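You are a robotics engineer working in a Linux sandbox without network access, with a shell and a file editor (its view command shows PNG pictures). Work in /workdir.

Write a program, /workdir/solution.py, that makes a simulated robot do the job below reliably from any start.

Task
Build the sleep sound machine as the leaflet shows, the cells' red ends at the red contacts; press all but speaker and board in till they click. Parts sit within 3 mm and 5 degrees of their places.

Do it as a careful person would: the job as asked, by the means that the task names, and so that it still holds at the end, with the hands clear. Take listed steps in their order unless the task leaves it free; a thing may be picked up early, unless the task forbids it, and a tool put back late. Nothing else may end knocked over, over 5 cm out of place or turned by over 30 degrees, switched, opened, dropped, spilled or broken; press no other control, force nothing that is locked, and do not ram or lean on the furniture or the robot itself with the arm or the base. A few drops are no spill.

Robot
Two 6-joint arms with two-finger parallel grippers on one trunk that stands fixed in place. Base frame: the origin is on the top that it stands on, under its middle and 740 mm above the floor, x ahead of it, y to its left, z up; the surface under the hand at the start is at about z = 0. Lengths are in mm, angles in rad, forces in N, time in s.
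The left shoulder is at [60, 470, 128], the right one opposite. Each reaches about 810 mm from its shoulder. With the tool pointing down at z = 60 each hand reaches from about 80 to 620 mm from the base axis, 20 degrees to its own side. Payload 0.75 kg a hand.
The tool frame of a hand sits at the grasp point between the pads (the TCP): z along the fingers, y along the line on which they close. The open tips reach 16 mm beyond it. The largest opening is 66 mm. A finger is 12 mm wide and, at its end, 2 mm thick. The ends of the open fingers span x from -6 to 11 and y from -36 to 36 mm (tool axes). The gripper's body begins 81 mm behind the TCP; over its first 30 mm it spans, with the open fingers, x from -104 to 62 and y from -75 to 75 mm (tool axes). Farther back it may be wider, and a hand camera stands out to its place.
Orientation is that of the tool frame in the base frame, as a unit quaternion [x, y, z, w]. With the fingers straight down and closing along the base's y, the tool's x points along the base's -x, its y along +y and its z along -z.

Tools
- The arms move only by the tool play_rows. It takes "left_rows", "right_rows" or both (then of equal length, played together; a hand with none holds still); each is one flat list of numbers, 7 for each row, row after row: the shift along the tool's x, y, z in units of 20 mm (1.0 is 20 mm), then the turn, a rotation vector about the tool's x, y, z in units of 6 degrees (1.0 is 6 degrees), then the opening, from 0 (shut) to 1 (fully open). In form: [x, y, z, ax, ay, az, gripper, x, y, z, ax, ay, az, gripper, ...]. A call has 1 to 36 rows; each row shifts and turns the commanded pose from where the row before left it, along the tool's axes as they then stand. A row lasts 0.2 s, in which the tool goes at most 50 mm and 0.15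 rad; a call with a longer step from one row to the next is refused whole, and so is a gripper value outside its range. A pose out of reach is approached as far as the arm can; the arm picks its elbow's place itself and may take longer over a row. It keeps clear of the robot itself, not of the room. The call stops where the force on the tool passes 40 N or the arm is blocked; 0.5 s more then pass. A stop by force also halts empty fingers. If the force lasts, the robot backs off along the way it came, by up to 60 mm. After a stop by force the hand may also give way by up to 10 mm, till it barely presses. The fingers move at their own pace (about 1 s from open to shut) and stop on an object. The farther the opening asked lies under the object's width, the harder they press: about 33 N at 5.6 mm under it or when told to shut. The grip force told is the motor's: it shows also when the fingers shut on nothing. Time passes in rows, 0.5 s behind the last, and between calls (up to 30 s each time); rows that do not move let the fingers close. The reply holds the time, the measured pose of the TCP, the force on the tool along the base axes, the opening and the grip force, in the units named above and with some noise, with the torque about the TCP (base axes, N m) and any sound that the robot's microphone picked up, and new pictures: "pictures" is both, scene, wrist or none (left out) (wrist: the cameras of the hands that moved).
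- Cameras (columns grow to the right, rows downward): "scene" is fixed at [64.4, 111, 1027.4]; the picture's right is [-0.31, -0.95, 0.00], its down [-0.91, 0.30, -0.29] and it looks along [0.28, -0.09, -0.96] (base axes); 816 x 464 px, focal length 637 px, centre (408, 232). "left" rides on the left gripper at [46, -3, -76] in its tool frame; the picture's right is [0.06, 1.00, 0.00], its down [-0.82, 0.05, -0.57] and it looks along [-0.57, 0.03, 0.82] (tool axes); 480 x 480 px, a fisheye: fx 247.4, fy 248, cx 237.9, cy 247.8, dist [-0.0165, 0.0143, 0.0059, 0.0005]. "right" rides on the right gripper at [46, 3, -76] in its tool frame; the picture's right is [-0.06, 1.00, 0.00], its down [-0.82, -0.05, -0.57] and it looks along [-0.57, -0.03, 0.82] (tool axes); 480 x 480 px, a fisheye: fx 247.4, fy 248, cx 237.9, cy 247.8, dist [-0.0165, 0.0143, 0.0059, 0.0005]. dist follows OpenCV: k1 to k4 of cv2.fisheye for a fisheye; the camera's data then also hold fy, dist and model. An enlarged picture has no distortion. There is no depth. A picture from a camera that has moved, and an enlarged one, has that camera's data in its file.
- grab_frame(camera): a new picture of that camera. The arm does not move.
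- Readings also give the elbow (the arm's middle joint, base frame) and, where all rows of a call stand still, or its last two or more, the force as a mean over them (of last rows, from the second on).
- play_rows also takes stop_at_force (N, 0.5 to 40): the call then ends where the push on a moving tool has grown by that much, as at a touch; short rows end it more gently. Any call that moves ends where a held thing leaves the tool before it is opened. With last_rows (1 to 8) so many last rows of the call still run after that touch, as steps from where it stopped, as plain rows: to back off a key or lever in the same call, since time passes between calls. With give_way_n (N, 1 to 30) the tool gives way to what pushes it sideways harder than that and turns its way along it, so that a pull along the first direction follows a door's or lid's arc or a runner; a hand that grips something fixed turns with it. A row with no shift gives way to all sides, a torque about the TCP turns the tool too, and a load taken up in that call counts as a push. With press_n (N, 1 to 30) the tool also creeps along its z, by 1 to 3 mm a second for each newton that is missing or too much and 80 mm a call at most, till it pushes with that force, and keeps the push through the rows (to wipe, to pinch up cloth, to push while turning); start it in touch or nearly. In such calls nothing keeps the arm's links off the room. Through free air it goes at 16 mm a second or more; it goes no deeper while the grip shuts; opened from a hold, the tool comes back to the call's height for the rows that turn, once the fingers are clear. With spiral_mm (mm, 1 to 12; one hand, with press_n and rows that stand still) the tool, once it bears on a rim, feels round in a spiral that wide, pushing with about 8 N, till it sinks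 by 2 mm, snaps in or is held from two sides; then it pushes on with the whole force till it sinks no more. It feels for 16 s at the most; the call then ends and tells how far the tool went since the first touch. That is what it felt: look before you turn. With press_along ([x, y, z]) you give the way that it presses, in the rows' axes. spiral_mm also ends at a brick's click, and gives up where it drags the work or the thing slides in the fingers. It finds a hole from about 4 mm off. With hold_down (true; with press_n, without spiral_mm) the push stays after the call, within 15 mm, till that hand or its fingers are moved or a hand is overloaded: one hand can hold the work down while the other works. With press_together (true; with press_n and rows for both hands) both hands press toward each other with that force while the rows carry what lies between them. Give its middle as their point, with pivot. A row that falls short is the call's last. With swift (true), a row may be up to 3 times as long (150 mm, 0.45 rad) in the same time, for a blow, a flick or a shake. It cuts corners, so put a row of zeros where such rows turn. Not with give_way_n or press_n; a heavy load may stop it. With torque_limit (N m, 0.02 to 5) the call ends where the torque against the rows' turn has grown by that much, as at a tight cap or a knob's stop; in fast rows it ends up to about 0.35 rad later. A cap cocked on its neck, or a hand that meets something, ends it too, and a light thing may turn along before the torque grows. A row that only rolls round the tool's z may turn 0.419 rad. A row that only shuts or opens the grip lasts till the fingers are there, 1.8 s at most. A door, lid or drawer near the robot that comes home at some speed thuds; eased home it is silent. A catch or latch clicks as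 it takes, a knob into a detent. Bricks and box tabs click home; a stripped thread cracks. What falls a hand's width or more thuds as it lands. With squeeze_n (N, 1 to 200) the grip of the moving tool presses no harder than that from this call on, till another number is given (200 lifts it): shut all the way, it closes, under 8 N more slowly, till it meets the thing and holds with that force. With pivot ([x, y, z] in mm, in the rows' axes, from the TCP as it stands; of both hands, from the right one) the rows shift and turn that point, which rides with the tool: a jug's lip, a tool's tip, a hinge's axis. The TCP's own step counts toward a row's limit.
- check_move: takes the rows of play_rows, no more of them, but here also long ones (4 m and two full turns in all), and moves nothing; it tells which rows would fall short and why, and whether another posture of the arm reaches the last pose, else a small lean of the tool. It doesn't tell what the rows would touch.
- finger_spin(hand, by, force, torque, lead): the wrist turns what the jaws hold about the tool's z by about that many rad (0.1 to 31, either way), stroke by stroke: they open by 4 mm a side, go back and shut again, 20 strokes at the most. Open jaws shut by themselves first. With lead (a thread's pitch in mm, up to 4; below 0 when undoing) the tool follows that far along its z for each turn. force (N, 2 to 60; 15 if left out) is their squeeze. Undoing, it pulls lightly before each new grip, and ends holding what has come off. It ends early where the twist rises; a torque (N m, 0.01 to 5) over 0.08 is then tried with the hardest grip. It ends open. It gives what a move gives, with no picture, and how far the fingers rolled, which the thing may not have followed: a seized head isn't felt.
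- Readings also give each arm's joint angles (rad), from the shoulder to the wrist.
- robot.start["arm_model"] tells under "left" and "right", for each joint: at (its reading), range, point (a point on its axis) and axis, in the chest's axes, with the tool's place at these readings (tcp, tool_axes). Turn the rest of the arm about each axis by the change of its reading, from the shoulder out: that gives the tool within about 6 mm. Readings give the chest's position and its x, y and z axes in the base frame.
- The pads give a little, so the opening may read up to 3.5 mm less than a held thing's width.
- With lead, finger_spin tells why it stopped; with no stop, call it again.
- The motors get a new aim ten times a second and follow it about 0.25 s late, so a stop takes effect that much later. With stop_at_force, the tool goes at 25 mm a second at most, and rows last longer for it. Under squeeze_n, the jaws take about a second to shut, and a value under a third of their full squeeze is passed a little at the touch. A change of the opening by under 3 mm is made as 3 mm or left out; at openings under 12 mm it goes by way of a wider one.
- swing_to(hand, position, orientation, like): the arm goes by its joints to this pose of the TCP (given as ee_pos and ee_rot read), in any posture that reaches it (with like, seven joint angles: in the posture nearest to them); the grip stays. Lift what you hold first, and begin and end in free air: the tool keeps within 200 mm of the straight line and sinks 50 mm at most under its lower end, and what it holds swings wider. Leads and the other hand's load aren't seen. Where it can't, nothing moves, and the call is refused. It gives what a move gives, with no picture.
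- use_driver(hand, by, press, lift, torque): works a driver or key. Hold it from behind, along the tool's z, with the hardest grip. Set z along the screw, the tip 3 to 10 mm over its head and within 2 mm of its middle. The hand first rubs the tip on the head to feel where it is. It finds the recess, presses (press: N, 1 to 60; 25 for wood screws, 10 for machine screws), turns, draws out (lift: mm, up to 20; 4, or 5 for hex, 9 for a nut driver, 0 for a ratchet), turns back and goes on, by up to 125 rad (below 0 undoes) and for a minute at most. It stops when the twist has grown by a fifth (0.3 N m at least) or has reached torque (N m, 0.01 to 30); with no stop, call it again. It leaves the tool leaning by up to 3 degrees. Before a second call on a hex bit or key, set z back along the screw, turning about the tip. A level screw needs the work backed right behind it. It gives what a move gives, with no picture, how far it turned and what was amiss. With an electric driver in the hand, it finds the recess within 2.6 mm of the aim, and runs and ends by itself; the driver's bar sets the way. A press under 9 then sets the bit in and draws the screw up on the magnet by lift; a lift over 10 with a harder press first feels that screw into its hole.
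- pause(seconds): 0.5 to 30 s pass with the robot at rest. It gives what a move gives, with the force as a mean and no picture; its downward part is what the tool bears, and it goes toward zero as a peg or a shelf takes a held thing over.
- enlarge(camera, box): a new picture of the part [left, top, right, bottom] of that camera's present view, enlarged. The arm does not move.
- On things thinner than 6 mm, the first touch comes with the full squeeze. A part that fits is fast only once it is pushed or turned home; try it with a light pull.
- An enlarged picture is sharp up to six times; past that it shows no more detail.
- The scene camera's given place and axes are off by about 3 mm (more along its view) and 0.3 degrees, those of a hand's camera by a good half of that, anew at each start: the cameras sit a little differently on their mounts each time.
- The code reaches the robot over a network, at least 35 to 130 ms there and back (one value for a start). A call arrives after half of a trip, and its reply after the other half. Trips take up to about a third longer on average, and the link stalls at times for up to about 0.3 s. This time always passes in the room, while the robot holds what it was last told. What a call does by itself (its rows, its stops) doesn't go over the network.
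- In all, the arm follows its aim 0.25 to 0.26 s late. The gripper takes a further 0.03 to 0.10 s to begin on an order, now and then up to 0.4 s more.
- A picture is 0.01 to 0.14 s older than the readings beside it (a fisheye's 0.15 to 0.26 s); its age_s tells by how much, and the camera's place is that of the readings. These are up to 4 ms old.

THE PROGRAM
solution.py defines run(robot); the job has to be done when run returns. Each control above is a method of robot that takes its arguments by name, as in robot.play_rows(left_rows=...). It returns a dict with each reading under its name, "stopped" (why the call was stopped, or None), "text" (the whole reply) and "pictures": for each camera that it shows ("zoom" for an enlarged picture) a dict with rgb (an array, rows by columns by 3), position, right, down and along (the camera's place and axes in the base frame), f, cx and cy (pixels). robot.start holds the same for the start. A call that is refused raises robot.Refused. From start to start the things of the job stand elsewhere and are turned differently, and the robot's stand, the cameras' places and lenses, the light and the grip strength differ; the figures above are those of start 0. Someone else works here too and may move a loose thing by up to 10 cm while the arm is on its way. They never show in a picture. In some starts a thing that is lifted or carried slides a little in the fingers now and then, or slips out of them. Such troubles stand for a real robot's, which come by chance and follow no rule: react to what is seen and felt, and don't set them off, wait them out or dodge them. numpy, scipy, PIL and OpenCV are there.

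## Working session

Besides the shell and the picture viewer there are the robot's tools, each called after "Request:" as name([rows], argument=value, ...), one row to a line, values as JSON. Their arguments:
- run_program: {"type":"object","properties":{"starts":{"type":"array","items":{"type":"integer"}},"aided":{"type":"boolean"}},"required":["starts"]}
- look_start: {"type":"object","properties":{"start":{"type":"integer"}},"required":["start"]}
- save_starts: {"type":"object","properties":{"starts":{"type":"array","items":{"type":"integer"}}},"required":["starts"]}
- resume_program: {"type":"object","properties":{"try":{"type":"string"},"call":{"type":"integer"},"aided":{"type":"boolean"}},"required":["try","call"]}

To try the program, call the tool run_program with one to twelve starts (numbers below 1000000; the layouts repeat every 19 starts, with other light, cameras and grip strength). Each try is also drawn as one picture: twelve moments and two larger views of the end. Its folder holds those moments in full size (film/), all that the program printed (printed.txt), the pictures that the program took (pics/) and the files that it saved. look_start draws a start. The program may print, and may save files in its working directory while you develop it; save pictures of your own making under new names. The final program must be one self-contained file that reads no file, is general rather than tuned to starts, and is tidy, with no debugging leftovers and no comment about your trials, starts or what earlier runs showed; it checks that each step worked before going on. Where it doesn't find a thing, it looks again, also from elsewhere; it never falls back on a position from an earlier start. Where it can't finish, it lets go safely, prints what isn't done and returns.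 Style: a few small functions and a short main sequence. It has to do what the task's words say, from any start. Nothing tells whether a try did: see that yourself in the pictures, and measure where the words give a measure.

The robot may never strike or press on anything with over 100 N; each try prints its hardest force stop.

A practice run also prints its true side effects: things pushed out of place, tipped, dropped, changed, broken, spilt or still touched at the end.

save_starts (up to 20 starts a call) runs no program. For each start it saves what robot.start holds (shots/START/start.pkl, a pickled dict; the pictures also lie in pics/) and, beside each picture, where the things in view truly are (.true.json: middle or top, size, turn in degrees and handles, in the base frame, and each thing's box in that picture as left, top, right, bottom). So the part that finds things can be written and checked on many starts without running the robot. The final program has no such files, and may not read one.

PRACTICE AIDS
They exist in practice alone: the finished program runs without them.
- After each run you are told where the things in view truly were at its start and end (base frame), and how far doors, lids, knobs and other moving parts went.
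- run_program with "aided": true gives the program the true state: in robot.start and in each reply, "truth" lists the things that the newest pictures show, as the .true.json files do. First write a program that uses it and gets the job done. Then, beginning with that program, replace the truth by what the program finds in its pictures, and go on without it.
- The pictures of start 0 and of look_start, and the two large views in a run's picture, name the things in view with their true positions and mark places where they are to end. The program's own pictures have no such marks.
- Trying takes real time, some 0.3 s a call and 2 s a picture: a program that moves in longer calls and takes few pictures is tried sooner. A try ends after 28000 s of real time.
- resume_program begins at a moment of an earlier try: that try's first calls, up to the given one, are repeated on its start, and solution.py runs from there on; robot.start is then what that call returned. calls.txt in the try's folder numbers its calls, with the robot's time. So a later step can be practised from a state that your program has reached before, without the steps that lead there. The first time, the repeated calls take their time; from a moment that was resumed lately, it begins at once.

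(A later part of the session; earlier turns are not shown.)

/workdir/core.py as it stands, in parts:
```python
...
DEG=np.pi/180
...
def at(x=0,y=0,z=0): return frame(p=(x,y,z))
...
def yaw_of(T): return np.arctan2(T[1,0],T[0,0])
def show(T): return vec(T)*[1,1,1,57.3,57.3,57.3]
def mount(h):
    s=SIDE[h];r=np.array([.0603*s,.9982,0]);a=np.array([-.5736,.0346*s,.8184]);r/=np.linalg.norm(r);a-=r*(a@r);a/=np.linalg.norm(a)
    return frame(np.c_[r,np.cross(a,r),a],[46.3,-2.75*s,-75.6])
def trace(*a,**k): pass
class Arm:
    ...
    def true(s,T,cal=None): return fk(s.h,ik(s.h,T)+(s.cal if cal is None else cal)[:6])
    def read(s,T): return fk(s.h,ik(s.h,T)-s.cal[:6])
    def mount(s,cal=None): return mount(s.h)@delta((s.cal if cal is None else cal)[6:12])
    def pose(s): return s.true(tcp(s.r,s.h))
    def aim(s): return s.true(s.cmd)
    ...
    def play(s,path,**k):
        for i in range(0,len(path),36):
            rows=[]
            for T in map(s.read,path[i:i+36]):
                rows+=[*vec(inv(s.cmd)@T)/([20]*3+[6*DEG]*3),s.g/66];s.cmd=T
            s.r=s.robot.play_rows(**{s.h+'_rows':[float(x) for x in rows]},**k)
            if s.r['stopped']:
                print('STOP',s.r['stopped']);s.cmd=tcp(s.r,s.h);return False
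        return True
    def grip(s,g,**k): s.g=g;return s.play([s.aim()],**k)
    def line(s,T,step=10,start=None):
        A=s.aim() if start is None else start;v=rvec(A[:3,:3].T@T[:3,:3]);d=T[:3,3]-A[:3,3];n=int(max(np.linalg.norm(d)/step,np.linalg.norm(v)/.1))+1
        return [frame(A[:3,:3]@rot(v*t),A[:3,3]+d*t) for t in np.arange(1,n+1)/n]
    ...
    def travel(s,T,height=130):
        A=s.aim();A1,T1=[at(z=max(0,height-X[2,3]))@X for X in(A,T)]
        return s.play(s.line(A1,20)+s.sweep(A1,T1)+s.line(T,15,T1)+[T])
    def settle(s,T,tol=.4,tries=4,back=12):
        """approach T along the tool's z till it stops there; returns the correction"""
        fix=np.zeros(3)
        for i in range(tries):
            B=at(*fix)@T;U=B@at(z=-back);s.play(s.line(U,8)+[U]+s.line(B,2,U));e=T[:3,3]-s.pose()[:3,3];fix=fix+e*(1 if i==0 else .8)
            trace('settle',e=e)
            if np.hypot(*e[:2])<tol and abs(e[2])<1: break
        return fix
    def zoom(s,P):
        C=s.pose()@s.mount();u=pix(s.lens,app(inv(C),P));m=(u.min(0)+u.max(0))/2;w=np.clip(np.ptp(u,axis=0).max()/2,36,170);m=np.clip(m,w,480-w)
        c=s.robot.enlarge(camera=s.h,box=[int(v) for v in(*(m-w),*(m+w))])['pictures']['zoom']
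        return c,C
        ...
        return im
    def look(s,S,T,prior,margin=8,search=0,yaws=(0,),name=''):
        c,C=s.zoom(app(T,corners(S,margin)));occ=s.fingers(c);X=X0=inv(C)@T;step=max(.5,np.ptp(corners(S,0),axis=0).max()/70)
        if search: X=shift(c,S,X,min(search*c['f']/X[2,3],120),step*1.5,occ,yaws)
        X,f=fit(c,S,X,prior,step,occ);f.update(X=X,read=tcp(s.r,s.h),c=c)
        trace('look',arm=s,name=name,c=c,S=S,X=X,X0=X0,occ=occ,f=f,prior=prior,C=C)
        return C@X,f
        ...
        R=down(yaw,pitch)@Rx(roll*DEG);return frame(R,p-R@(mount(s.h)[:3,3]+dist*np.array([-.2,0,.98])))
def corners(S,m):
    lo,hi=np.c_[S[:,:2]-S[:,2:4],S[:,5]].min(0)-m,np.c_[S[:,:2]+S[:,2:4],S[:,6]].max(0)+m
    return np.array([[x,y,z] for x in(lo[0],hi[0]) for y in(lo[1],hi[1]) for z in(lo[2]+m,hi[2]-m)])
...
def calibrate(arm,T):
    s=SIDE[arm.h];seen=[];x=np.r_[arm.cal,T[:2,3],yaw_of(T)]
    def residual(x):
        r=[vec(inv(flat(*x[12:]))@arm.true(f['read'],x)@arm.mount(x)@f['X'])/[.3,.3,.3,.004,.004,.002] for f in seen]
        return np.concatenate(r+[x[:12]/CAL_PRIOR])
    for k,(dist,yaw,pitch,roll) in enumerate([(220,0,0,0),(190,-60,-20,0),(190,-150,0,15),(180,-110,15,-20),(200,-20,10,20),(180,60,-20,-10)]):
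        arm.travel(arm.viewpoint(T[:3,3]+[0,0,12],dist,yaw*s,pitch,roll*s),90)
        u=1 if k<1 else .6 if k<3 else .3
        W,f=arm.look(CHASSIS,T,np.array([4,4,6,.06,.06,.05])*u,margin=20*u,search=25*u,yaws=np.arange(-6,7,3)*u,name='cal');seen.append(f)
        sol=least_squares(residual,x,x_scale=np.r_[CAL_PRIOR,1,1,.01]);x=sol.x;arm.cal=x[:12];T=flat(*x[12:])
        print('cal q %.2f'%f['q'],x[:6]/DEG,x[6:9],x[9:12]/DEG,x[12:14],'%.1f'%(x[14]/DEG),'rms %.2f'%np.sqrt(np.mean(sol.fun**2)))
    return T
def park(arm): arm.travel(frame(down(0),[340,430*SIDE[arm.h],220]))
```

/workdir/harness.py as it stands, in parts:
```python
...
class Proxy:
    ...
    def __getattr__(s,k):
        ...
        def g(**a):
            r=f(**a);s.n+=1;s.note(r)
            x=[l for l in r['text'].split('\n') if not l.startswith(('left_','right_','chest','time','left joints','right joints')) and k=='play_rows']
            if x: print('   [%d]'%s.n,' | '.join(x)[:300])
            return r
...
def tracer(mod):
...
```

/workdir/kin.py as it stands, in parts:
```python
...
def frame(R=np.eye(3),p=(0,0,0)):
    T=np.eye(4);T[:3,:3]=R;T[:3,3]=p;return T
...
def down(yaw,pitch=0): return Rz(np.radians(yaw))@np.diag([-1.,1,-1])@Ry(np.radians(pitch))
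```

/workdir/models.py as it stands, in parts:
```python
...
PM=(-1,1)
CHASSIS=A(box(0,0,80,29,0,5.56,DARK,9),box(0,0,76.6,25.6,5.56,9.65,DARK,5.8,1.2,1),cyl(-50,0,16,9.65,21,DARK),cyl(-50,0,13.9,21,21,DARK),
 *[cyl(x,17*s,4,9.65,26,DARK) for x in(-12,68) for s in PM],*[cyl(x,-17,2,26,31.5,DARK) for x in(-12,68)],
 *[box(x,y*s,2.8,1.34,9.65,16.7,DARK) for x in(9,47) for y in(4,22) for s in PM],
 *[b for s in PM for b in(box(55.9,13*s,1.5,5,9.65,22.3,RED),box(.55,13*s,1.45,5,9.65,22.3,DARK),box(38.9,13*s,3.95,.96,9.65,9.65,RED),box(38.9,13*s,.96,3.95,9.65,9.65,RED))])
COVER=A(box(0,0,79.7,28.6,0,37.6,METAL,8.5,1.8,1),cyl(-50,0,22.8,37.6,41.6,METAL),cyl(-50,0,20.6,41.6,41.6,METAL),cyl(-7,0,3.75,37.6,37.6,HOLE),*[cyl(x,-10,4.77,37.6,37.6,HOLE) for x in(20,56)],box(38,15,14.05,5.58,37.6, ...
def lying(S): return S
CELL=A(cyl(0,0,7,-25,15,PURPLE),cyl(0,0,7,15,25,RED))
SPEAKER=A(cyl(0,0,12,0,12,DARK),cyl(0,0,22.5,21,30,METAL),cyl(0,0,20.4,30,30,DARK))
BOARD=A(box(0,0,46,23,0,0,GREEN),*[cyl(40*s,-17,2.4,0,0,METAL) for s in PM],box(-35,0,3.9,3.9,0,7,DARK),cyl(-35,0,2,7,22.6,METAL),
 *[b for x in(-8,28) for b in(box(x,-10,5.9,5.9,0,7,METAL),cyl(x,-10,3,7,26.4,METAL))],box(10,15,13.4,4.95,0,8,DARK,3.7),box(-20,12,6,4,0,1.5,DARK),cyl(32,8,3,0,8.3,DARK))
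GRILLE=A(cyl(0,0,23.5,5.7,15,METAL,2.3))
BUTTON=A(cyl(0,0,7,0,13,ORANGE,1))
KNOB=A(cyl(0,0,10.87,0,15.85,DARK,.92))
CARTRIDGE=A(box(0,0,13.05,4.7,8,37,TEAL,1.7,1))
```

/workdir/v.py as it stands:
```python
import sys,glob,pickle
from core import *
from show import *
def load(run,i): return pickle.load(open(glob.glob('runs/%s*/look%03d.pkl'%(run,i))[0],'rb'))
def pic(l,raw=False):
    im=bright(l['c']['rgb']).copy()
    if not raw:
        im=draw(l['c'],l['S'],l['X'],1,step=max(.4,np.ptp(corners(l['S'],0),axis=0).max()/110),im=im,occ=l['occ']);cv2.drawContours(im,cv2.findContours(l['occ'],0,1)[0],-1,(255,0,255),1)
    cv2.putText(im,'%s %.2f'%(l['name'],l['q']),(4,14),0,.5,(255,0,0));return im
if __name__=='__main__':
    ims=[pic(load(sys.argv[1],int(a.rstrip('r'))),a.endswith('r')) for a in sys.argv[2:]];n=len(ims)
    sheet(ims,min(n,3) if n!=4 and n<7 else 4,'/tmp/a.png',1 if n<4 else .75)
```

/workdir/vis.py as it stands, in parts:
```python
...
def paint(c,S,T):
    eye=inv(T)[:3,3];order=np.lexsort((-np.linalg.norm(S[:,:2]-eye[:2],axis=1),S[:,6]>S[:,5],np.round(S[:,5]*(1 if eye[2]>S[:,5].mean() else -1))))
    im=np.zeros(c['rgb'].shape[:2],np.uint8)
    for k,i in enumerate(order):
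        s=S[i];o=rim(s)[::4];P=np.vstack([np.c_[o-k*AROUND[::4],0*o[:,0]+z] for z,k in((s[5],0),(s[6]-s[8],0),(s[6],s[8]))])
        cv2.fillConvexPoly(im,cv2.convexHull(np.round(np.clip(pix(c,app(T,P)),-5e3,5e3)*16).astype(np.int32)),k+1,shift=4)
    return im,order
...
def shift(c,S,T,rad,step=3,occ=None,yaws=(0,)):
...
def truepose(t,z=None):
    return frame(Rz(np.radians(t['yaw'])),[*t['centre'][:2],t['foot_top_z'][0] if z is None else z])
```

```bash
cd /workdir && head -32 runs/011_start14/printed.txt | cut -c1-220; python3 v.py 011 0 1 2 3 4 5 12 13
```

```text
  look 0 cal q 0.86 n 927 [ 5.36  7.73 -2.34  2.74  0.61  4.48]
cal q 0.86 [ 0.   -0.16 -0.07  2.65  1.08 -0.  ] [-0.    0.04 -0.23] [ 0.02 -0.   -0.  ] [323.36   7.94] -86.7 rms 0.25
  look 1 cal q 0.82 n 886 [ 0.75 -1.64  1.52 -0.97 -1.08 -0.22]
cal q 0.82 [-0.   -0.28  0.11  2.58  1.52 -4.35] [ 0.25 -0.57 -0.13] [-0.02 -0.07 -0.05] [320.57  10.72] -91.1 rms 0.44
  look 2 cal q 0.71 n 728 [ 1.29  1.3   0.13  1.05 -0.42 -0.04]
cal q 0.71 [ 0.    0.02 -0.31  2.7   2.   -5.5 ] [ 0.38 -0.61 -0.62] [-0.24 -0.28 -0.19] [319.56  10.36] -92.2 rms 0.60
  look 3 cal q 0.90 n 903 [-0.61 -0.   -0.49 -0.43  0.57  0.17]
cal q 0.90 [-0.    0.02 -0.35  2.6   1.98 -4.86] [ 0.43 -0.89 -0.64] [-0.29 -0.22 -0.16] [320.37  10.56] -91.6 rms 0.70
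  look 4 cal q 1.05 n 814 [ 0.01  0.19 -0.17  0.59 -0.24 -0.05]
cal q 1.05 [-0.    0.01 -0.32  2.64  2.02 -4.49] [ 0.5  -0.74 -0.61] [-0.26 -0.22 -0.16] [320.15  10.77] -91.2 rms 0.74
   [12] left hand out of reach, approached as far as the arm can: row 11 (row 11: the arm is stretched; short by 2.0 mm and 0.052 rad)
  look 5 cal q 0.72 n 799 [ 0.22 -0.14  0.41  0.09  0.85 -0.05]
cal q 0.72 [-0.   -0.08 -0.26  2.64  1.87 -4.6 ] [ 0.6  -0.53  0.04] [-0.1  -0.25 -0.19] [320.43  10.11] -91.3 rms 0.84
   [14] left hand out of reach, approached as far as the arm can: row 2 (row 2: the arm is stretched; short by 8.0 mm and 0.0 rad)
   [15] right hand out of reach, approached as far as the arm can: row 12 (row 12: the arm would meet the other arm; short by 14.0 mm and 0.0 rad)
  look 6 cal q 0.79 n 876 [ 2.71 10.92 -3.65  1.87 -1.79 -1.56]
cal q 0.79 [-0.    0.18  0.1   2.54 -0.39 -0.04] [-0.   -0.04  0.23] [0.01 0.01 0.01] [332.56  26.49] -92.5 rms 0.23
  look 7 cal q 0.89 n 417 [-0.07 -0.69  2.51 -0.64  0.62 -0.05]
cal q 0.89 [ 0.    0.08  0.08  2.38 -0.05 -2.7 ] [-0.24 -0.13  1.09] [0.05 0.09 0.06] [326.38  22.16] -89.9 rms 0.33
   [19] right hand out of reach, approached as far as the arm can: row 4 (row 4: the arm would meet the other arm; short by 5.0 mm and 0.105 rad)
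  look 8 cal q 0.81 n 473 [ 0.44 -0.01  0.38  0.04 -0.21  0.06]
cal q 0.81 [ 0.   -0.02  0.27  2.44 -0.16 -2.77] [-0.41  0.03  1.41] [0.06 0.08 0.07] [326.07  21.99] -89.8 rms 0.42
   [21] right hand out of reach, approached as far as the arm can: row 8 (row 8: the arm would meet the other arm; short by 6.0 mm and 0.122 rad)
  look 9 cal q 0.81 n 719 [-0.5  -0.24  0.23  0.04 -0.06 -0.06]
cal q 0.81 [ 0.   -0.11  0.31  2.51 -0.11 -2.89] [-0.15 -0.35  1.97] [0.03 0.08 0.05] [325.24  22.22] -89.7 rms 0.44
  look 10 cal q 0.74 n 645 [ 0.54  0.27 -0.74  0.02 -0.11 -0.15]
cal q 0.74 [ 0.   -0.05  0.16  2.47 -0.04 -2.75] [-0.06 -0.51  2.09] [0.07 0.08 0.05] [325.81  22.49] -89.8 rms 0.43
  look 11 cal q 0.92 n 886 [-0.2  -0.77  0.36 -0.1   0.18 -0.04]
cal q 0.92 [-0.    0.02  0.1   2.41 -0.03 -2.71] [-0.03 -0.54  1.78] [0.06 0.12 0.07] [326.03  22.54] -89.9 rms 0.47
  look 12 sound machine cover q 1.22 n 260 [-6.04 -4.69 -1.35 -0.3  -0.12  1.15]
  look 13 speaker grille q 0.85 n 476 [-3.8  -5.41 -0.27 -0.51  0.07  1.2 ]
/workdir/vis.py:113: RuntimeWarning: Mean of empty slice.
```

View /tmp/a.png

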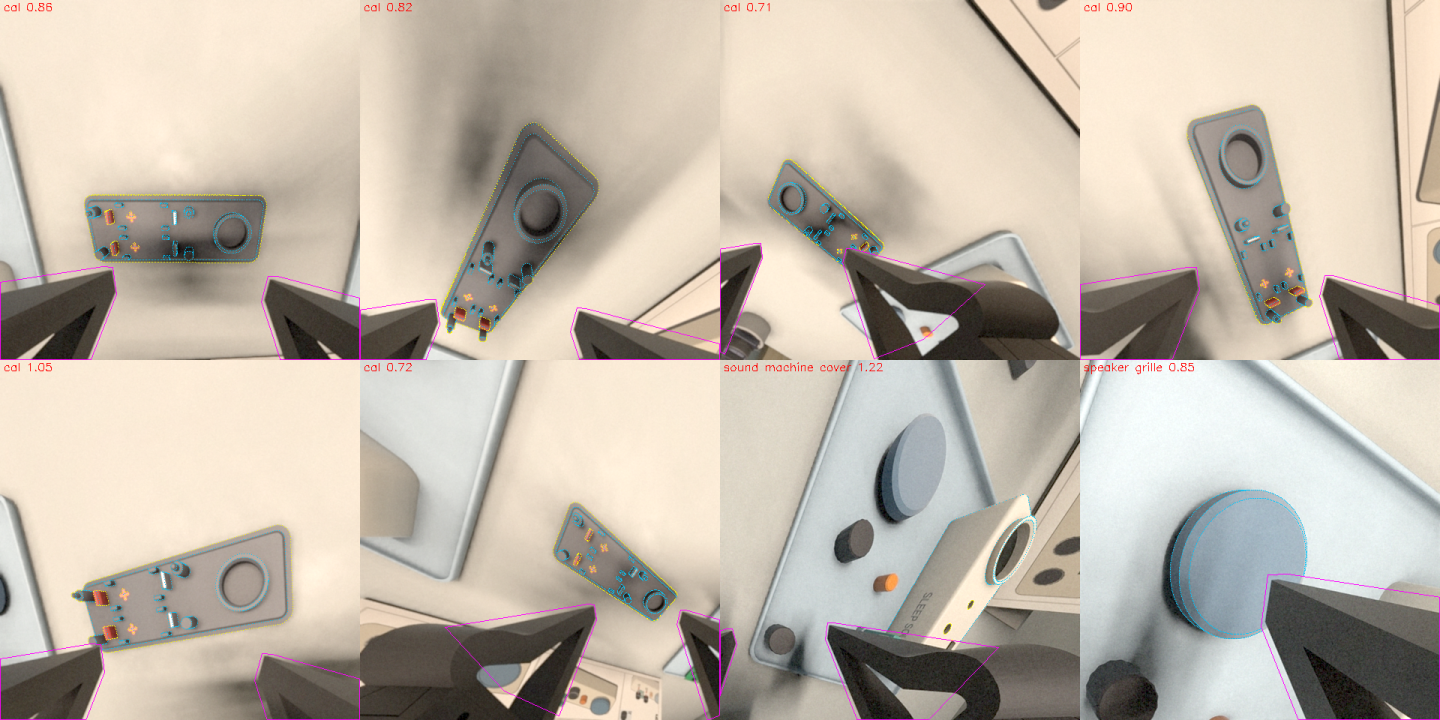

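```bash
cd /workdir && cat > lay.py <<'E'
import json,glob
from core import *
def layout(i):
    T={}
    for f in glob.glob(f'shots/{i}/pics/*.true.json'):
        d=json.load(open(f));d=d if isinstance(d,list) else d.get('things',d.get('truth'))
        for t in d: T[t['name'],tuple(t['centre'])]=t
    return [T[k] for k in sorted(T)]
def get(L,n): return [t for t in L if n in t['name']]
if __name__=='__main__':
  for i in range(19):
    L=layout(i);C=truepose(get(L,'chassis')[0]);lf=get(L,'leaf')[0];F=truepose(lf)
    d=lambda h,P:np.linalg.norm(app(C,P)[:,:2]-[60,470*SIDE[h]],axis=1).round()
    b=get(L,'board')[0];ks=[k['centre'] for k in get(L,'knob')]
    print(i,C[:2,3],'%4d'%np.degrees(yaw_of(C)),'L',d('left',[[28,13,0],[28,-13,0],[-50,0,0],[20,-10,0]]),'R',d('right',[[0,0,0],[-50,0,0],[38,15,0],[56,-10,0]]),'leaf',lf['centre'][:2],lf['yaw'],'gap',(-app(inv(F),app(C,corners(CHASSIS,0)))[:,1].max()-96).round(),'board',b['centre'][:2],b['tilt'],'knob r',[round(np.hypot(k[0]-60,k[1]+470)) for k in ks])
E
python3 lay.py
```

```text
0 [357.  25.]   17 L [531. 556. 523. 551.] R [577. 541. 616. 614.] leaf [584.0, 38.0] -95.0 gap 44.0 board [371.0, 354.0] 13 knob r [168, 304]
1 [230.  22.]  168 L [476. 453. 508. 460.] R [521. 529. 502. 527.] leaf [526.0, 63.0] -92.0 gap 115.0 board [350.0, 190.0] 8 knob r [246, 296]
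2 [258. -24.]  -89 L [563. 554. 486. 548.] R [488. 534. 461. 433.] leaf [501.0, -41.0] -90.0 gap 117.0 board [158.0, 345.0] 0 knob r [175, 226]
3 [288.   6.]  -46 L [540. 548. 470. 539.] R [528. 547. 530. 501.] leaf [533.0, 27.0] -87.0 gap 75.0 board [347.0, 197.0] 7 knob r [242, 302]
4 [269.  23.]  -57 L [520. 523. 444. 515.] R [535. 565. 528. 498.] leaf [549.0, 43.0] -88.0 gap 118.0 board [338.0, 180.0] 8 knob r [220, 293]
5 [242. 107.]  -14 L [416. 435. 375. 427.] R [605. 605. 623. 600.] leaf [527.0, -12.0] -92.0 gap 109.0 board [346.0, 226.0] 5 knob r [152, 319]
6 [244.  31.]   22 L [464. 490. 478. 487.] R [534. 502. 571. 566.] leaf [526.0, 12.0] -94.0 gap 102.0 board [322.0, 392.0] 4 knob r [293, 210]
7 [280.  16.] -142 L [524. 499. 496. 499.] R [533. 578. 493. 490.] leaf [556.0, 78.0] -90.0 gap 99.0 board [348.0, 391.0] 0 knob r [204, 303]
8 [281.  -4.]  174 L [521. 498. 550. 504.] R [516. 534. 490. 510.] leaf [573.0, -14.0] -89.0 gap 113.0 board [439.0, 309.0] 6 knob r [186, 283]
9 [302. -54.] -149 L [594. 568. 574. 570.] R [481. 526. 441. 438.] leaf [598.0, 22.0] -90.0 gap 116.0 board [403.0, 217.0] 6 knob r [189, 289]
10 [351.  25.]  164 L [520. 502. 570. 510.] R [574. 589. 551. 573.] leaf [581.0, 81.0] -92.0 gap 47.0 board [389.0, 132.0] 9 knob r [230, 283]
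11 [289. -12.]   22 L [523. 549. 533. 545.] R [512. 476. 551. 549.] leaf [576.0, -46.0] -92.0 gap 107.0 board [302.0, 393.0] 20 knob r [232, 326]
12 [359. -14.]   -8 L [578. 597. 538. 589.] R [545. 526. 576. 563.] leaf [577.0, -91.0] -93.0 gap 44.0 board [382.0, 270.0] 11 knob r [184, 283]
13 [273.  74.]   26 L [439. 465. 450. 461.] R [584. 548. 623. 620.] leaf [525.0, -7.0] -88.0 gap 68.0 board [315.0, 336.0] 0 knob r [160, 308]
14 [333.  17.]  -91 L [560. 546. 487. 541.] R [558. 603. 533. 505.] leaf [585.0, 24.0] -87.0 gap 122.0 board [396.0, 290.0] 13 knob r [235, 320]
15 [245.  51.]    3 L [457. 481. 443. 475.] R [553. 536. 582. 568.] leaf [547.0, 94.0] -88.0 gap 127.0 board [344.0, 248.0] 4 knob r [215, 313]
16 [329. -18.]  -25 L [573. 588. 518. 579.] R [526. 523. 546. 525.] leaf [586.0, -87.0] -95.0 gap 81.0 board [359.0, 188.0] 6 knob r [161, 303]
17 [276.  13.] -160 L [517. 491. 513. 494.] R [529. 565. 492. 500.] leaf [528.0, -74.0] -93.0 gap 75.0 board [288.0, 175.0] 11 knob r [247, 293]
18 [299.   7.]  -44 L [544. 552. 474. 543.] R [534. 551. 538. 510.] leaf [542.0, 3.0] -92.0 gap 68.0 board [362.0, 176.0] 0 knob r [150, 310]
```

```bash
cd /workdir && python3 - <<'E'
import re
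s=open('core.py').read()
s=s.replace("if s.r['stopped']:\n","if s.r['stopped'] or 'out of reach' in s.r['text']:\n")
a=s.index("    def look(");b=s.index("def corners(")
s=s[:a]+'''    def look(s,S,T,prior,margin=8,search=0,yaws=(0,),name='',hide=()):
        c,C=s.zoom(app(T,corners(S,margin)));occ=s.fingers(c);X=X0=inv(C)@T;step=max(.5,np.ptp(corners(S,0),axis=0).max()/70)
        for S2,T2 in hide: occ|=cv2.dilate(paint(c,S2,inv(C)@T2)[0],np.ones((7,7),np.uint8))
        if search: X=shift(c,S,X,min(search*c['f']/X[2,3],120),step*1.5,occ,yaws)
        X,f=fit(c,S,X,prior,step,occ);f.update(X=X,read=tcp(s.r,s.h),c=c)
        trace('look',arm=s,name=name,c=c,S=S,X=X,X0=X0,occ=occ,f=f,prior=prior,C=C)
        return C@X,f
    def viewpoint(s,p,dist,spin,side=0,lean=0,obstacles=()):
        d=p[:2]-[60,470*SIDE[s.h]];poses=[]
        for a in range(-30,60,5):
            R=Rz(np.arctan2(d[1],d[0]))@Ry(np.pi-a*DEG)@Rx(side*DEG)@Rz(spin*DEG);T=frame(R,p-R@(mount(s.h)[:3,3]+dist*np.array([-.2,0,.98])))
            poses.append((s.cost(T,66,obstacles)+abs(a-lean)*.2,a,T))
        return min(poses)[2]
    def cost(s,T,g,obstacles=()):
        q=ik(s.h,T);over=lambda v:np.maximum(v,0)
        reach=np.linalg.norm(T[:3,3]-199.65*T[:3,2]-[60,470*SIDE[s.h],128])
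        elbow=-300*np.sin(q[1])*abs(np.sin(q[0]))+50*abs(np.cos(q[0]))+25*abs(np.sin(q[0]))
        P=app(T,hand_points(g))
        c=.3*over(reach-560)+10*over(reach-592)+.3*over(elbow-70)+2*over(elbow-105)+1e3*(over(np.abs(q[[3,5]])-2.75).sum()+over(q[4]-2.05)+over(.35-q[4])+over(q[2]-2.9))
        c+=.2*over(P[:,0].max()-450)+3*over(90-np.hypot(P[:,0],P[:,1]).min())+5*over(25-P[24:,2].min())
        for S,X in obstacles:
            d=np.abs(app(inv(X),P)[:,None]-np.c_[S[:,:2],(S[:,5]+S[:,6])/2])-np.c_[S[:,2:4]-S[:,4:5],(S[:,6]-S[:,5])/2]
            gap=np.maximum(np.linalg.norm(over(d[...,:2]),axis=2)-S[:,4],d[...,2]).min();c+=over(5-gap)**2
        return c
def hand_points(g):
    fingers=[[x,y*(g/2+t*k),z] for z,t,xs in((16,2,(-2,9)),(4,6.5,(-4,12)),(-10,12,(-6,15))) for x in xs for y in PM for k in(0,1)]
    return np.array(fingers+[[x,y*(g/2+25),-40] for x in(-14,22) for y in PM]+[[x,y,z] for x in(-104,-60,-20,20,62) for y in(-75,-38,0,38,75) for z in(-81,-111)])
def spread(F,sigmas):
    R,p=F[:3,:3],F[:3,3];Ad=np.block([[R,np.cross(p,R.T).T],[0*R,R]])*sigmas
    return Ad@Ad.T
'''+s[b:]
s=s.replace("for k,(dist,yaw,pitch,roll) in enumerate([(220,0,0,0),(190,-60,-20,0),(190,-150,0,15),(180,-110,15,-20),(200,-20,10,20),(180,60,-20,-10)]):\n        arm.travel(arm.viewpoint(T[:3,3]+[0,0,12],dist,yaw*s,pitch,roll*s),90)",
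"for k,(dist,spin,side,lean) in enumerate([(220,60,0,15),(190,130,-20,10),(190,70,20,35),(180,0,-25,10),(190,-70,-10,40),(180,-130,15,0),(170,-20,20,10)]):\n        arm.travel(arm.viewpoint(T[:3,3]+[0,0,12],dist,-spin*s,side*s,lean),90)")
open('core.py','w').write(s)
E
cat > job.py <<'E'
from core import *
import core
LIE=frame(Ry(np.pi/2))
class Part:
    def __init__(s,name,hand,shape,grips,seat,entry,clicks=True,round=False,model=np.eye(4)):
        s.__dict__.update(locals());s.pose=None;s.done=False
# grips: contact point, tips' depth below it, closing yaw, width
def parts():
    cell=lambda y:Part('cell','left',CELL,[((0,0,0),3.5,0,14)],at(28,y,16.7),7,model=LIE)
    knob=lambda x:Part('knob','right',KNOB,[((0,0,11),5,0,22)],at(x,-10,44.5),10,round=True)
    return [cell(13),cell(-13),Part('speaker','left',SPEAKER,[((0,0,26),5,0,45)],at(-50,0,9.65),11.5,False,True),
     Part('board','left',BOARD,[((-8,-10,4.5),2.5,y,11.8) for y in(0,90)],at(28,0,27.6),8,False),
     Part('cover','right',COVER,[((0,0,26),10,0,58)],at(0,0,5.56),14),
     Part('grille','right',GRILLE,[((0,0,10.5),3,0,47)],at(-50,0,41.5),6,round=True),
     Part('cartridge','right',CARTRIDGE,[((0,0,30),6,0,9.4),((0,0,30),6,90,26)],at(38,15,28),16),
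     Part('button','right',BUTTON,[((0,0,9),4.5,0,14)],at(-7,0,44),7,round=True),knob(20),knob(56)]
def turned(a): return frame(Rz(a*DEG))
def plan(arm,part,seat,obstacles):
    best=(np.inf,)
    for c,depth,yaw,width in part.grips:
      for pitch in(0,-8,8,-16,16,-24,24,-32,32):
        for roll in((0,-8,8) if part.name=='cell' else(0,)):
          for flip in((0,) if part.round else(0,180)):
            touch=at(3,0,15.5-depth+4.6*abs(np.sin(pitch*DEG))*.7)
            G=frame(down(yaw+flip,pitch)@Rx(roll*DEG),c)@inv(touch);cost=.35*abs(pitch)+.6*abs(roll);turns=[]
            if cost>best[0]: continue
            for T,g,rise in((part.pose,min(66,width+14),30),(seat,min(66,width+6),part.entry+25)):
                k,a=min((arm.cost(T@turned(a)@G,g,obstacles)+arm.cost(at(z=rise)@T@turned(a)@G,g),a) for a in(range(0,360,15) if part.round else(0,)));cost+=k;turns.append(a)
            if cost<best[0]: best=(cost,G,touch,width,turns,(yaw+flip,pitch,roll))
    return best
def seek(arm,part,sig,**k):
    T,f=arm.look(part.shape,part.pose@part.model,spread(inv(part.model),sig),name=part.name,**k);return T@inv(part.model),f
def upright(T,old):
    z=T[:3,2];x=old[:3,0]-z*(old[:3,0]@z);x/=np.linalg.norm(x);return frame(np.c_[x,np.cross(z,x),z],T[:3,3])
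def level(part,T,old):
    if part.round: return upright(T,old)
    if part.name=='cell': x=T[:3,0];z=old[:3,2]-x*(old[:3,2]@x);z/=np.linalg.norm(z);return frame(np.c_[x,np.cross(z,x),z],T[:3,3])
    return T
def pick(arm,part,seat,obstacles):
    cost,G,touch,width,turns,info=plan(arm,part,seat,obstacles);print('PLAN',part.name,'%.1f'%cost,info,turns)
    part.pose=part.pose@turned(turns[0]);arm.g=66;arm.travel(part.pose@G@at(z=-50))
    tilt=.05 if part.name=='board' else .008
    T,f=seek(arm,part,[3,3,1.5,tilt,tilt,.04],margin=20,search=20);part.pose=level(part,T,part.pose)
    arm.g=min(66,width+16);arm.play(arm.line(part.pose@G@at(z=-28),5))
    T,f=seek(arm,part,[1,1,1,tilt/2,tilt/2,.02]);part.pose=level(part,T,part.pose);print('at',show(part.pose))
    T=part.pose@G;fix=arm.settle(T@at(z=-14),.8,2);arm.play(arm.line(at(*fix)@T,2));e=T[:3,3]-arm.pose()[:3,3];print('grasp err',e)
    H=inv(arm.pose())@part.pose;H[1,3]=inv(G)[1,3];arm.grip(0);print('width',arm.width(),arm.r[arm.h+'_grip_force'])
    arm.play(arm.line(at(z=45)@arm.aim(),6))
    return in_hand(arm,part,H,touch),touch,width,turns[1]
def in_hand(arm,part,H,touch):
    T,f=arm.look(part.shape,arm.pose()@H@part.model,spread(inv(H@part.model)@touch,[1.5,.6,1.5,.015,.05,.02]),name='held '+part.name)
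    H2=level(part,inv(arm.pose())@T@inv(part.model),H);print('held',show(inv(touch)@H2@inv(H)@touch));return H2
E
cat > solution.py <<'E'
import sys; sys.path.insert(0,'/workdir')
import core,harness,pickle
from job import *
harness.tracer(core)
def run(robot):
    robot=harness.Proxy(robot);L,R=Arm(robot,'left'),Arm(robot,'right');tr=robot.truth
    T=truepose(tr['sound machine chassis'][0])
    park(R);C=calibrate(L,T);P=parts();p=P[0];arm=L
    t=[t for t in tr['lithium cell']][0];p.pose=truepose(t,11)
    H,touch,width,turn=pick(L,p,C@p.seat,[])
    arm.travel(at(z=35)@C@p.seat@inv(H))
    C,f=arm.look(CHASSIS,C,[1.5,1.5,1,.005,.005,.02],name='base',hide=[(p.shape,arm.pose()@H@p.model)]);H=in_hand(arm,p,H,touch)
    T=C@p.seat@inv(H);fix=arm.settle(at(z=p.entry+2)@T);U=at(*fix)@at(z=p.entry+14)@T
    arm.play(arm.line(U,8)+[U]+arm.line(at(*fix)@T,2,U))
    for i in range(16):
        print(robot.n,show(inv(C@p.seat)@arm.pose()@H),arm.r['left_ft_force'],arm.width())
        if arm.r['left_ft_force'][2]>32 or not arm.play(arm.line(at(z=-3)@arm.aim(),2)): break
    print(arm.r.keys());in_hand(arm,p,H,touch)
    arm.play(arm.line(at(*fix)@T,4));arm.grip(20);arm.play(arm.line(at(z=30)@arm.aim(),4));p.pose=C@p.seat;seek(arm,p,[2,2,2,.03,.03,.03],margin=25)
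E
```

```text
(no output)
```

Request:
run_program(starts=[14], aided=true)

```text
start 14: the program ran to its end; ended at 92 s after 50 calls; force stops 1, the hardest at 46 N; side effects: none; picture: runs/012_start14/film.png
truly, at the start (base frame, mm): sound machine chassis middle [333.0, 17.0, 17.0], turned -91.0 degrees; small speaker middle [290.0, 240.0, 19.0], turned -83.0 degrees; circuit board middle [396.0, 290.0, 26.0], turned -168.0 degrees; lithium cell middle [255.0, 341.0, 11.0], turned -83.0 degrees; lithium cell middle [299.0, 347.0, 11.0], turned 97.0 degrees; sound machine cover middle [380.0, -233.0, 25.0], turned -97.0 degrees; speaker grille middle [284.0, -166.0, 12.0], turned -97.0 degrees; sound cartridge middle [307.0, -285.0, 23.0], turned -97.0 degrees; power button middle [307.0, -229.0, 11.0], turned -97.0 degrees; control knob middle [258.0, -219.0, 12.0], turned -97.0 degrees; control knob middle [222.0, -300.0, 12.0], turned 64.0 degrees; cover tray middle [322.0, -226.0, 6.0], turned -97.0 degrees; cell tray middle [331.0, 297.0, 7.0], turned -83.0 degrees; leaflet middle [585.0, 24.0, 133.0], turned -87.0 degrees
truly, at the end (base frame, mm): sound machine chassis middle [333.0, 12.0, 17.0], turned -90.0 degrees; small speaker middle [290.0, 239.0, 19.0], turned -83.0 degrees; circuit board middle [396.0, 290.0, 26.0], turned -167.0 degrees; lithium cell middle [346.0, -16.0, 18.0], turned -91.0 degrees; lithium cell middle [299.0, 346.0, 11.0], turned 97.0 degrees; sound machine cover middle [380.0, -233.0, 25.0], turned -97.0 degrees; speaker grille middle [284.0, -166.0, 12.0], turned -97.0 degrees; sound cartridge middle [307.0, -285.0, 23.0], turned -97.0 degrees; power button middle [307.0, -229.0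, 11.0], turned -97.0 degrees; control knob middle [258.0, -219.0, 12.0], turned -97.0 degrees; control knob middle [222.0, -300.0, 12.0], turned 64.0 degrees; cover tray middle [322.0, -226.0, 6.0], turned -97.0 degrees; leaflet middle [585.0, 24.0, 133.0], turned -87.0 degrees; cell tray middle [331.0, 297.0, 7.0], turned -83.0 degrees
 [29] stops so far: 1, the hardest at 46 N
   settle [ 4.03 -2.24  1.74]
   [30] stops so far: 1, the hardest at 46 N
   settle [ 0.01 -2.19  3.92]
   [31] stops so far: 1, the hardest at 46 N
   settle [-0.94 -0.97  1.11]
   [32] stops so far: 1, the hardest at 46 N
   settle [-1.32 -0.27  0.51]
   [33] stops so far: 1, the hardest at 46 N
33 [ 2.06  3.02  4.52  0.11  0.69 -0.12] [1.6, 0.7, 4.7] 12.8
   [34] stops so far: 1, the hardest at 46 N
34 [ 2.46  3.    3.63  0.02  0.76 -0.14] [-1.1, 2.1, 5.3] 12.8
   [35] stops so far: 1, the hardest at 46 N
35 [ 3.22  3.4   2.55  0.22  0.44 -0.16] [-1.5, 3.3, 8.1] 12.8
   [36] stops so far: 1, the hardest at 46 N
36 [ 3.43  3.42  0.55  0.22  0.44 -0.15] [-1.6, 3.4, 9.1] 12.8
   [37] heard: snap | stops so far: 1, the hardest at 46 N
37 [ 3.67  3.29 -1.41  0.07  0.43 -0.18] [-0.5, 2.8, 13.5] 12.8
   [38] stops so far: 1, the hardest at 46 N
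38 [ 3.68  3.37 -1.52  0.22  0.27 -0.05] [-2.5, 6.0, 17.8] 12.8
   [39] stops so far: 1, the hardest at 46 N
39 [ 3.85  3.44 -1.56  0.07  0.09 -0.09] [-5.2, 11.9, 19.0] 12.8
   [40] stops so far: 1, the hardest at 46 N
40 [ 3.96  3.57 -1.57  0.15  0.02 -0.07] [-6.2, 11.1, 21.4] 12.8
   [41] stops so far: 1, the hardest at 46 N
41 [ 4.94  4.02 -1.6   0.19 -0.33 -0.14] [-6.6, 12.3, 22.2] 12.8
   [42] stops so far: 1, the hardest at 46 N
42 [ 5.35  4.28 -1.71  0.37 -0.49 -0.17] [-6.7, 13.6, 29.6] 12.8
   [43] stops so far: 1, the hardest at 46 N
43 [ 6.89  5.13 -1.89  0.62 -0.89 -0.02] [-8.7, 16.5, 27.6] 12.8
   [44] stops so far: 1, the hardest at 46 N
44 [ 7.54  5.57 -1.76  0.74 -1.13 -0.16] [-9.5, 16.4, 30.0] 12.8
   [45] stops so far: 1, the hardest at 46 N
45 [ 7.98  5.82 -1.73  0.85 -1.38 -0.21] [-7.2, 14.9, 33.1] 12.8
dict_keys(['stopped', 'text', 'time', 'left_ee_pos', 'left_ee_rot', 'left_ft_force', 'left_wrist_torque', 'left_gripper_width', 'left_grip_force', 'left_joint angles', 'left_elbow', 'right_ee_pos', 'right_ee_rot', 'right_ft_force', 'right_wrist_torque', 'right_gripper_width', 'right_grip_force', 'right_joint angles', 'right_elbow', "left joints allow a turn about the tool's z of", 'chest position', 'chest axes', 'stops so far', 'truth', 'pictures'])
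  look 12 held cell q 0.46 n 168 [-1.2  -0.15 -2.18 -0.6  -3.63 -0.12]
held [-1.47  0.11 -2.    0.26  3.62 -0.6 ]
   [47] stops so far: 1, the hardest at 46 N
   [48] stops so far: 1, the hardest at 46 N
   [49] stops so far: 1, the hardest at 46 N
  look 13 cell q 0.66 n 240 [-1.89  0.68  2.12  0.01 -4.04 -0.11]
```

```bash
cd /workdir && sed -i "s/'left joints','right joints')/'stops so far')/" harness.py; grep -v 'stops so far: 1, the hardest at 46 N$' runs/012_start14/printed.txt | head -40 | cut -c1-250 | grep -v '^  look [0-6] '; grep -m3 'stops so' runs/012_start14/printed.txt | cut -c1-300; python3 v.py 012 7 8 8r 9 10 11 12 13
```

```text
cal q 0.80 [-0.   -0.12 -0.06  1.17  1.43  0.56] [-0.01  0.04 -0.21] [0.01 0.01 0.  ] [328.95  13.87] -86.7 rms 0.17
cal q 0.76 [-0.   -0.21  0.08  2.76  1.3  -4.78] [-1.38 -0.51  0.17] [0.08 0.05 0.12] [319.99   7.85] -91.6 rms 0.66
cal q 0.95 [ 0.   -0.3   0.03  2.66  1.59 -4.33] [-0.76 -1.04  0.9 ] [ 0.04 -0.    0.06] [320.42   9.22] -91.1 rms 0.75
cal q 0.92 [-0.   -0.46  0.45  2.77  1.61 -4.6 ] [0.24 0.27 0.01] [ 0.1  -0.22 -0.15] [318.79  11.67] -91.3 rms 1.19
cal q 0.90 [ 0.   -0.4   0.28  2.72  1.6  -4.48] [ 0.23 -0.02  0.46] [ 0.09 -0.19 -0.12] [319.65  10.85] -91.2 rms 1.14
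cal q 0.85 [-0.   -0.39  0.28  2.74  1.63 -4.48] [ 0.18 -0.01  0.23] [ 0.04 -0.18 -0.12] [319.45  11.  ] -91.2 rms 1.11
cal q 0.90 [ 0.   -0.39  0.28  2.76  1.64 -4.48] [ 0.25 -0.07  0.19] [ 0.01 -0.19 -0.13] [319.4   11.01] -91.2 rms 1.07
PLAN cell 9.7 (180, 24, 0) [0, 0]
  look 7 cell q 0.89 n 231 [ 3.01 -9.41  3.39  0.31  0.32 -3.55]
  look 8 cell q 0.66 n 232 [-0.45  0.1  -0.23 -0.01  0.24 -0.05]
at [246.14 336.73   8.45   0.4    0.45 -83.31]
   settle [-2.41  2.47 -4.37]
   settle [-0.14 -0.77  0.2 ]
grasp err [ 0.73  0.02 -0.2 ]
   [23] stops so far: 1, the hardest at 46 N | stopped in row 1 (left hand): the force on the tool passed its limit at 46 N (the readings are from after the stop); the commanded pose is now the measured one
STOP stopped in row 1 (left hand): the force on the tool passed its limit at 46 N (the readings are from after the stop); the commanded pose is now the measured one
width 25.8 0.1
  look 9 held cell q 0.51 n 173 [-0.89 -0.2  -0.75  0.27 -0.05  0.05]
held [-0.3   0.19 -1.13 -0.12  0.05  0.25]
  look 10 base q 0.86 n 351 [0.11 0.21 0.18 0.43 0.46 0.03]
  look 11 held cell q 0.51 n 173 [ 0.01  0.08 -0.03 -0.07 -1.63 -0.19]
held [-0.   -0.08 -0.02  0.03  1.62 -0.09]
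   settle [ 4.03 -2.24  1.74]
   settle [ 0.01 -2.19  3.92]
   settle [-0.94 -0.97  1.11]
   settle [-1.32 -0.27  0.51]
33 [ 2.06  3.02  4.52  0.11  0.69 -0.12] [1.6, 0.7, 4.7] 12.8
34 [ 2.46  3.    3.63  0.02  0.76 -0.14] [-1.1, 2.1, 5.3] 12.8
35 [ 3.22  3.4   2.55  0.22  0.44 -0.16] [-1.5, 3.3, 8.1] 12.8
36 [ 3.43  3.42  0.55  0.22  0.44 -0.15] [-1.6, 3.4, 9.1] 12.8
37 [ 3.67  3.29 -1.41  0.07  0.43 -0.18] [-0.5, 2.8, 13.5] 12.8
38 [ 3.68  3.37 -1.52  0.22  0.27 -0.05] [-2.5, 6.0, 17.8] 12.8
39 [ 3.85  3.44 -1.56  0.07  0.09 -0.09] [-5.2, 11.9, 19.0] 12.8
   [23] stops so far: 1, the hardest at 46 N | stopped in row 1 (left hand): the force on the tool passed its limit at 46 N (the readings are from after the stop); the commanded pose is now the measured one
   [24] stops so far: 1, the hardest at 46 N
   [26] stops so far: 1, the hardest at 46 N
```

View /tmp/a.png

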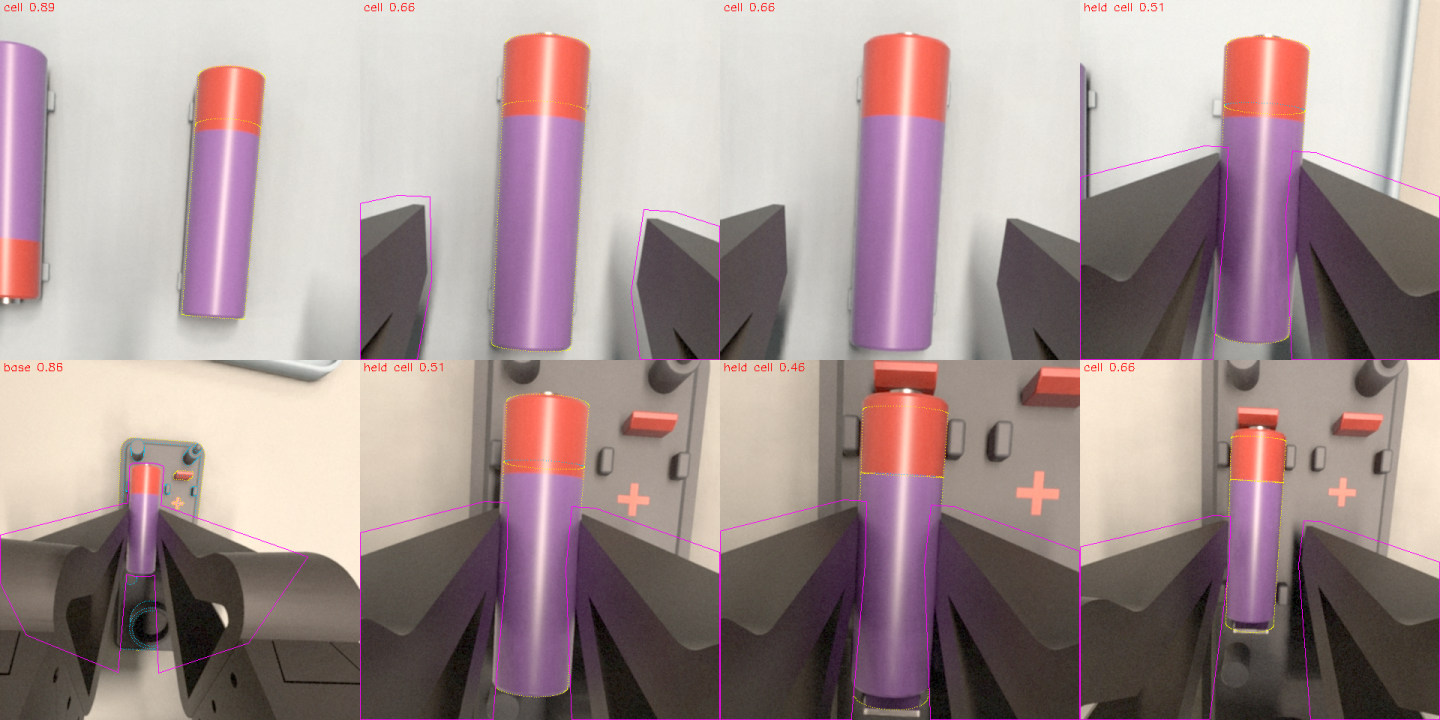

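```bash
cd /workdir && sed -i 's/CELL=A(cyl(0,0,7,-25,15,PURPLE),cyl(0,0,7,15,25,RED))/CELL=A(cyl(0,0,7,-25,12.5,PURPLE),cyl(0,0,7,12.5,24.5,RED))/' models.py && cat > solution.py <<'E'
import sys; sys.path.insert(0,'/workdir')
import core,harness,pickle
from job import *
harness.tracer(core)
def run(robot):
    robot=harness.Proxy(robot);L,R=Arm(robot,'left'),Arm(robot,'right');tr=robot.truth;rng=np.random.default_rng(1);log=[]
    park(R)
    for arm in(L,R):
        C=calibrate(arm,truepose(tr['sound machine chassis'][0]))
        def views(S,T,n,name,d=(150,230),pre=np.eye(4),mid=12,sig=(1.5,1.5,1.5,.015,.015,.015)):
            for i in range(n):
                V=arm.viewpoint(T[:3,3]+[0,0,mid],rng.uniform(*d),-SIDE[arm.h]*rng.uniform(-150,150),rng.uniform(-28,28),rng.uniform(-20,45))
                if arm.cost(V,66)>25 or V[2,3]<75: continue
                arm.travel(V,90);W,f=arm.look(S,T@pre,sig,margin=14,search=0 if i and name=='chassis' else 16,name=name,yaws=(-2,0,2))
                if not i: T=W@inv(pre)
        views(CHASSIS,C,16,'chassis')
        if arm is R: views(COVER,truepose(tr['sound machine cover'][0]),6,'cover',(170,230),mid=25)
        else:
            views(SPEAKER,truepose(tr['small speaker'][0]),5,'speaker',(150,170),mid=20)
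            views(CELL,truepose(tr['lithium cell'][0],11),6,'cell',(150,170),LIE,0)
            for g,pitch in((66,0),(30,0),(0,0),(30,24),(30,-24)):
                arm.g=g;V=frame(down(180,pitch),[150,60,0]) if C[0,3]>280 else frame(down(180,pitch),[330,120,0]);arm.travel(at(z=28)@V,60)
                for z in list(range(24,4,-3))+([-2,-8,-14] if g<1 else []):
                    arm.play(arm.line(at(z=z)@V,1));log.append((g,pitch,arm.aim(),arm.pose(),arm.cmd,{k:v for k,v in arm.r.items() if k!='pictures'}))
                arm.play(arm.line(at(z=40)@V,4))
            arm.g=66
        park(arm)
    pickle.dump((log,tr),open('log.pkl','wb'))
E
```

```text
(no output)
```

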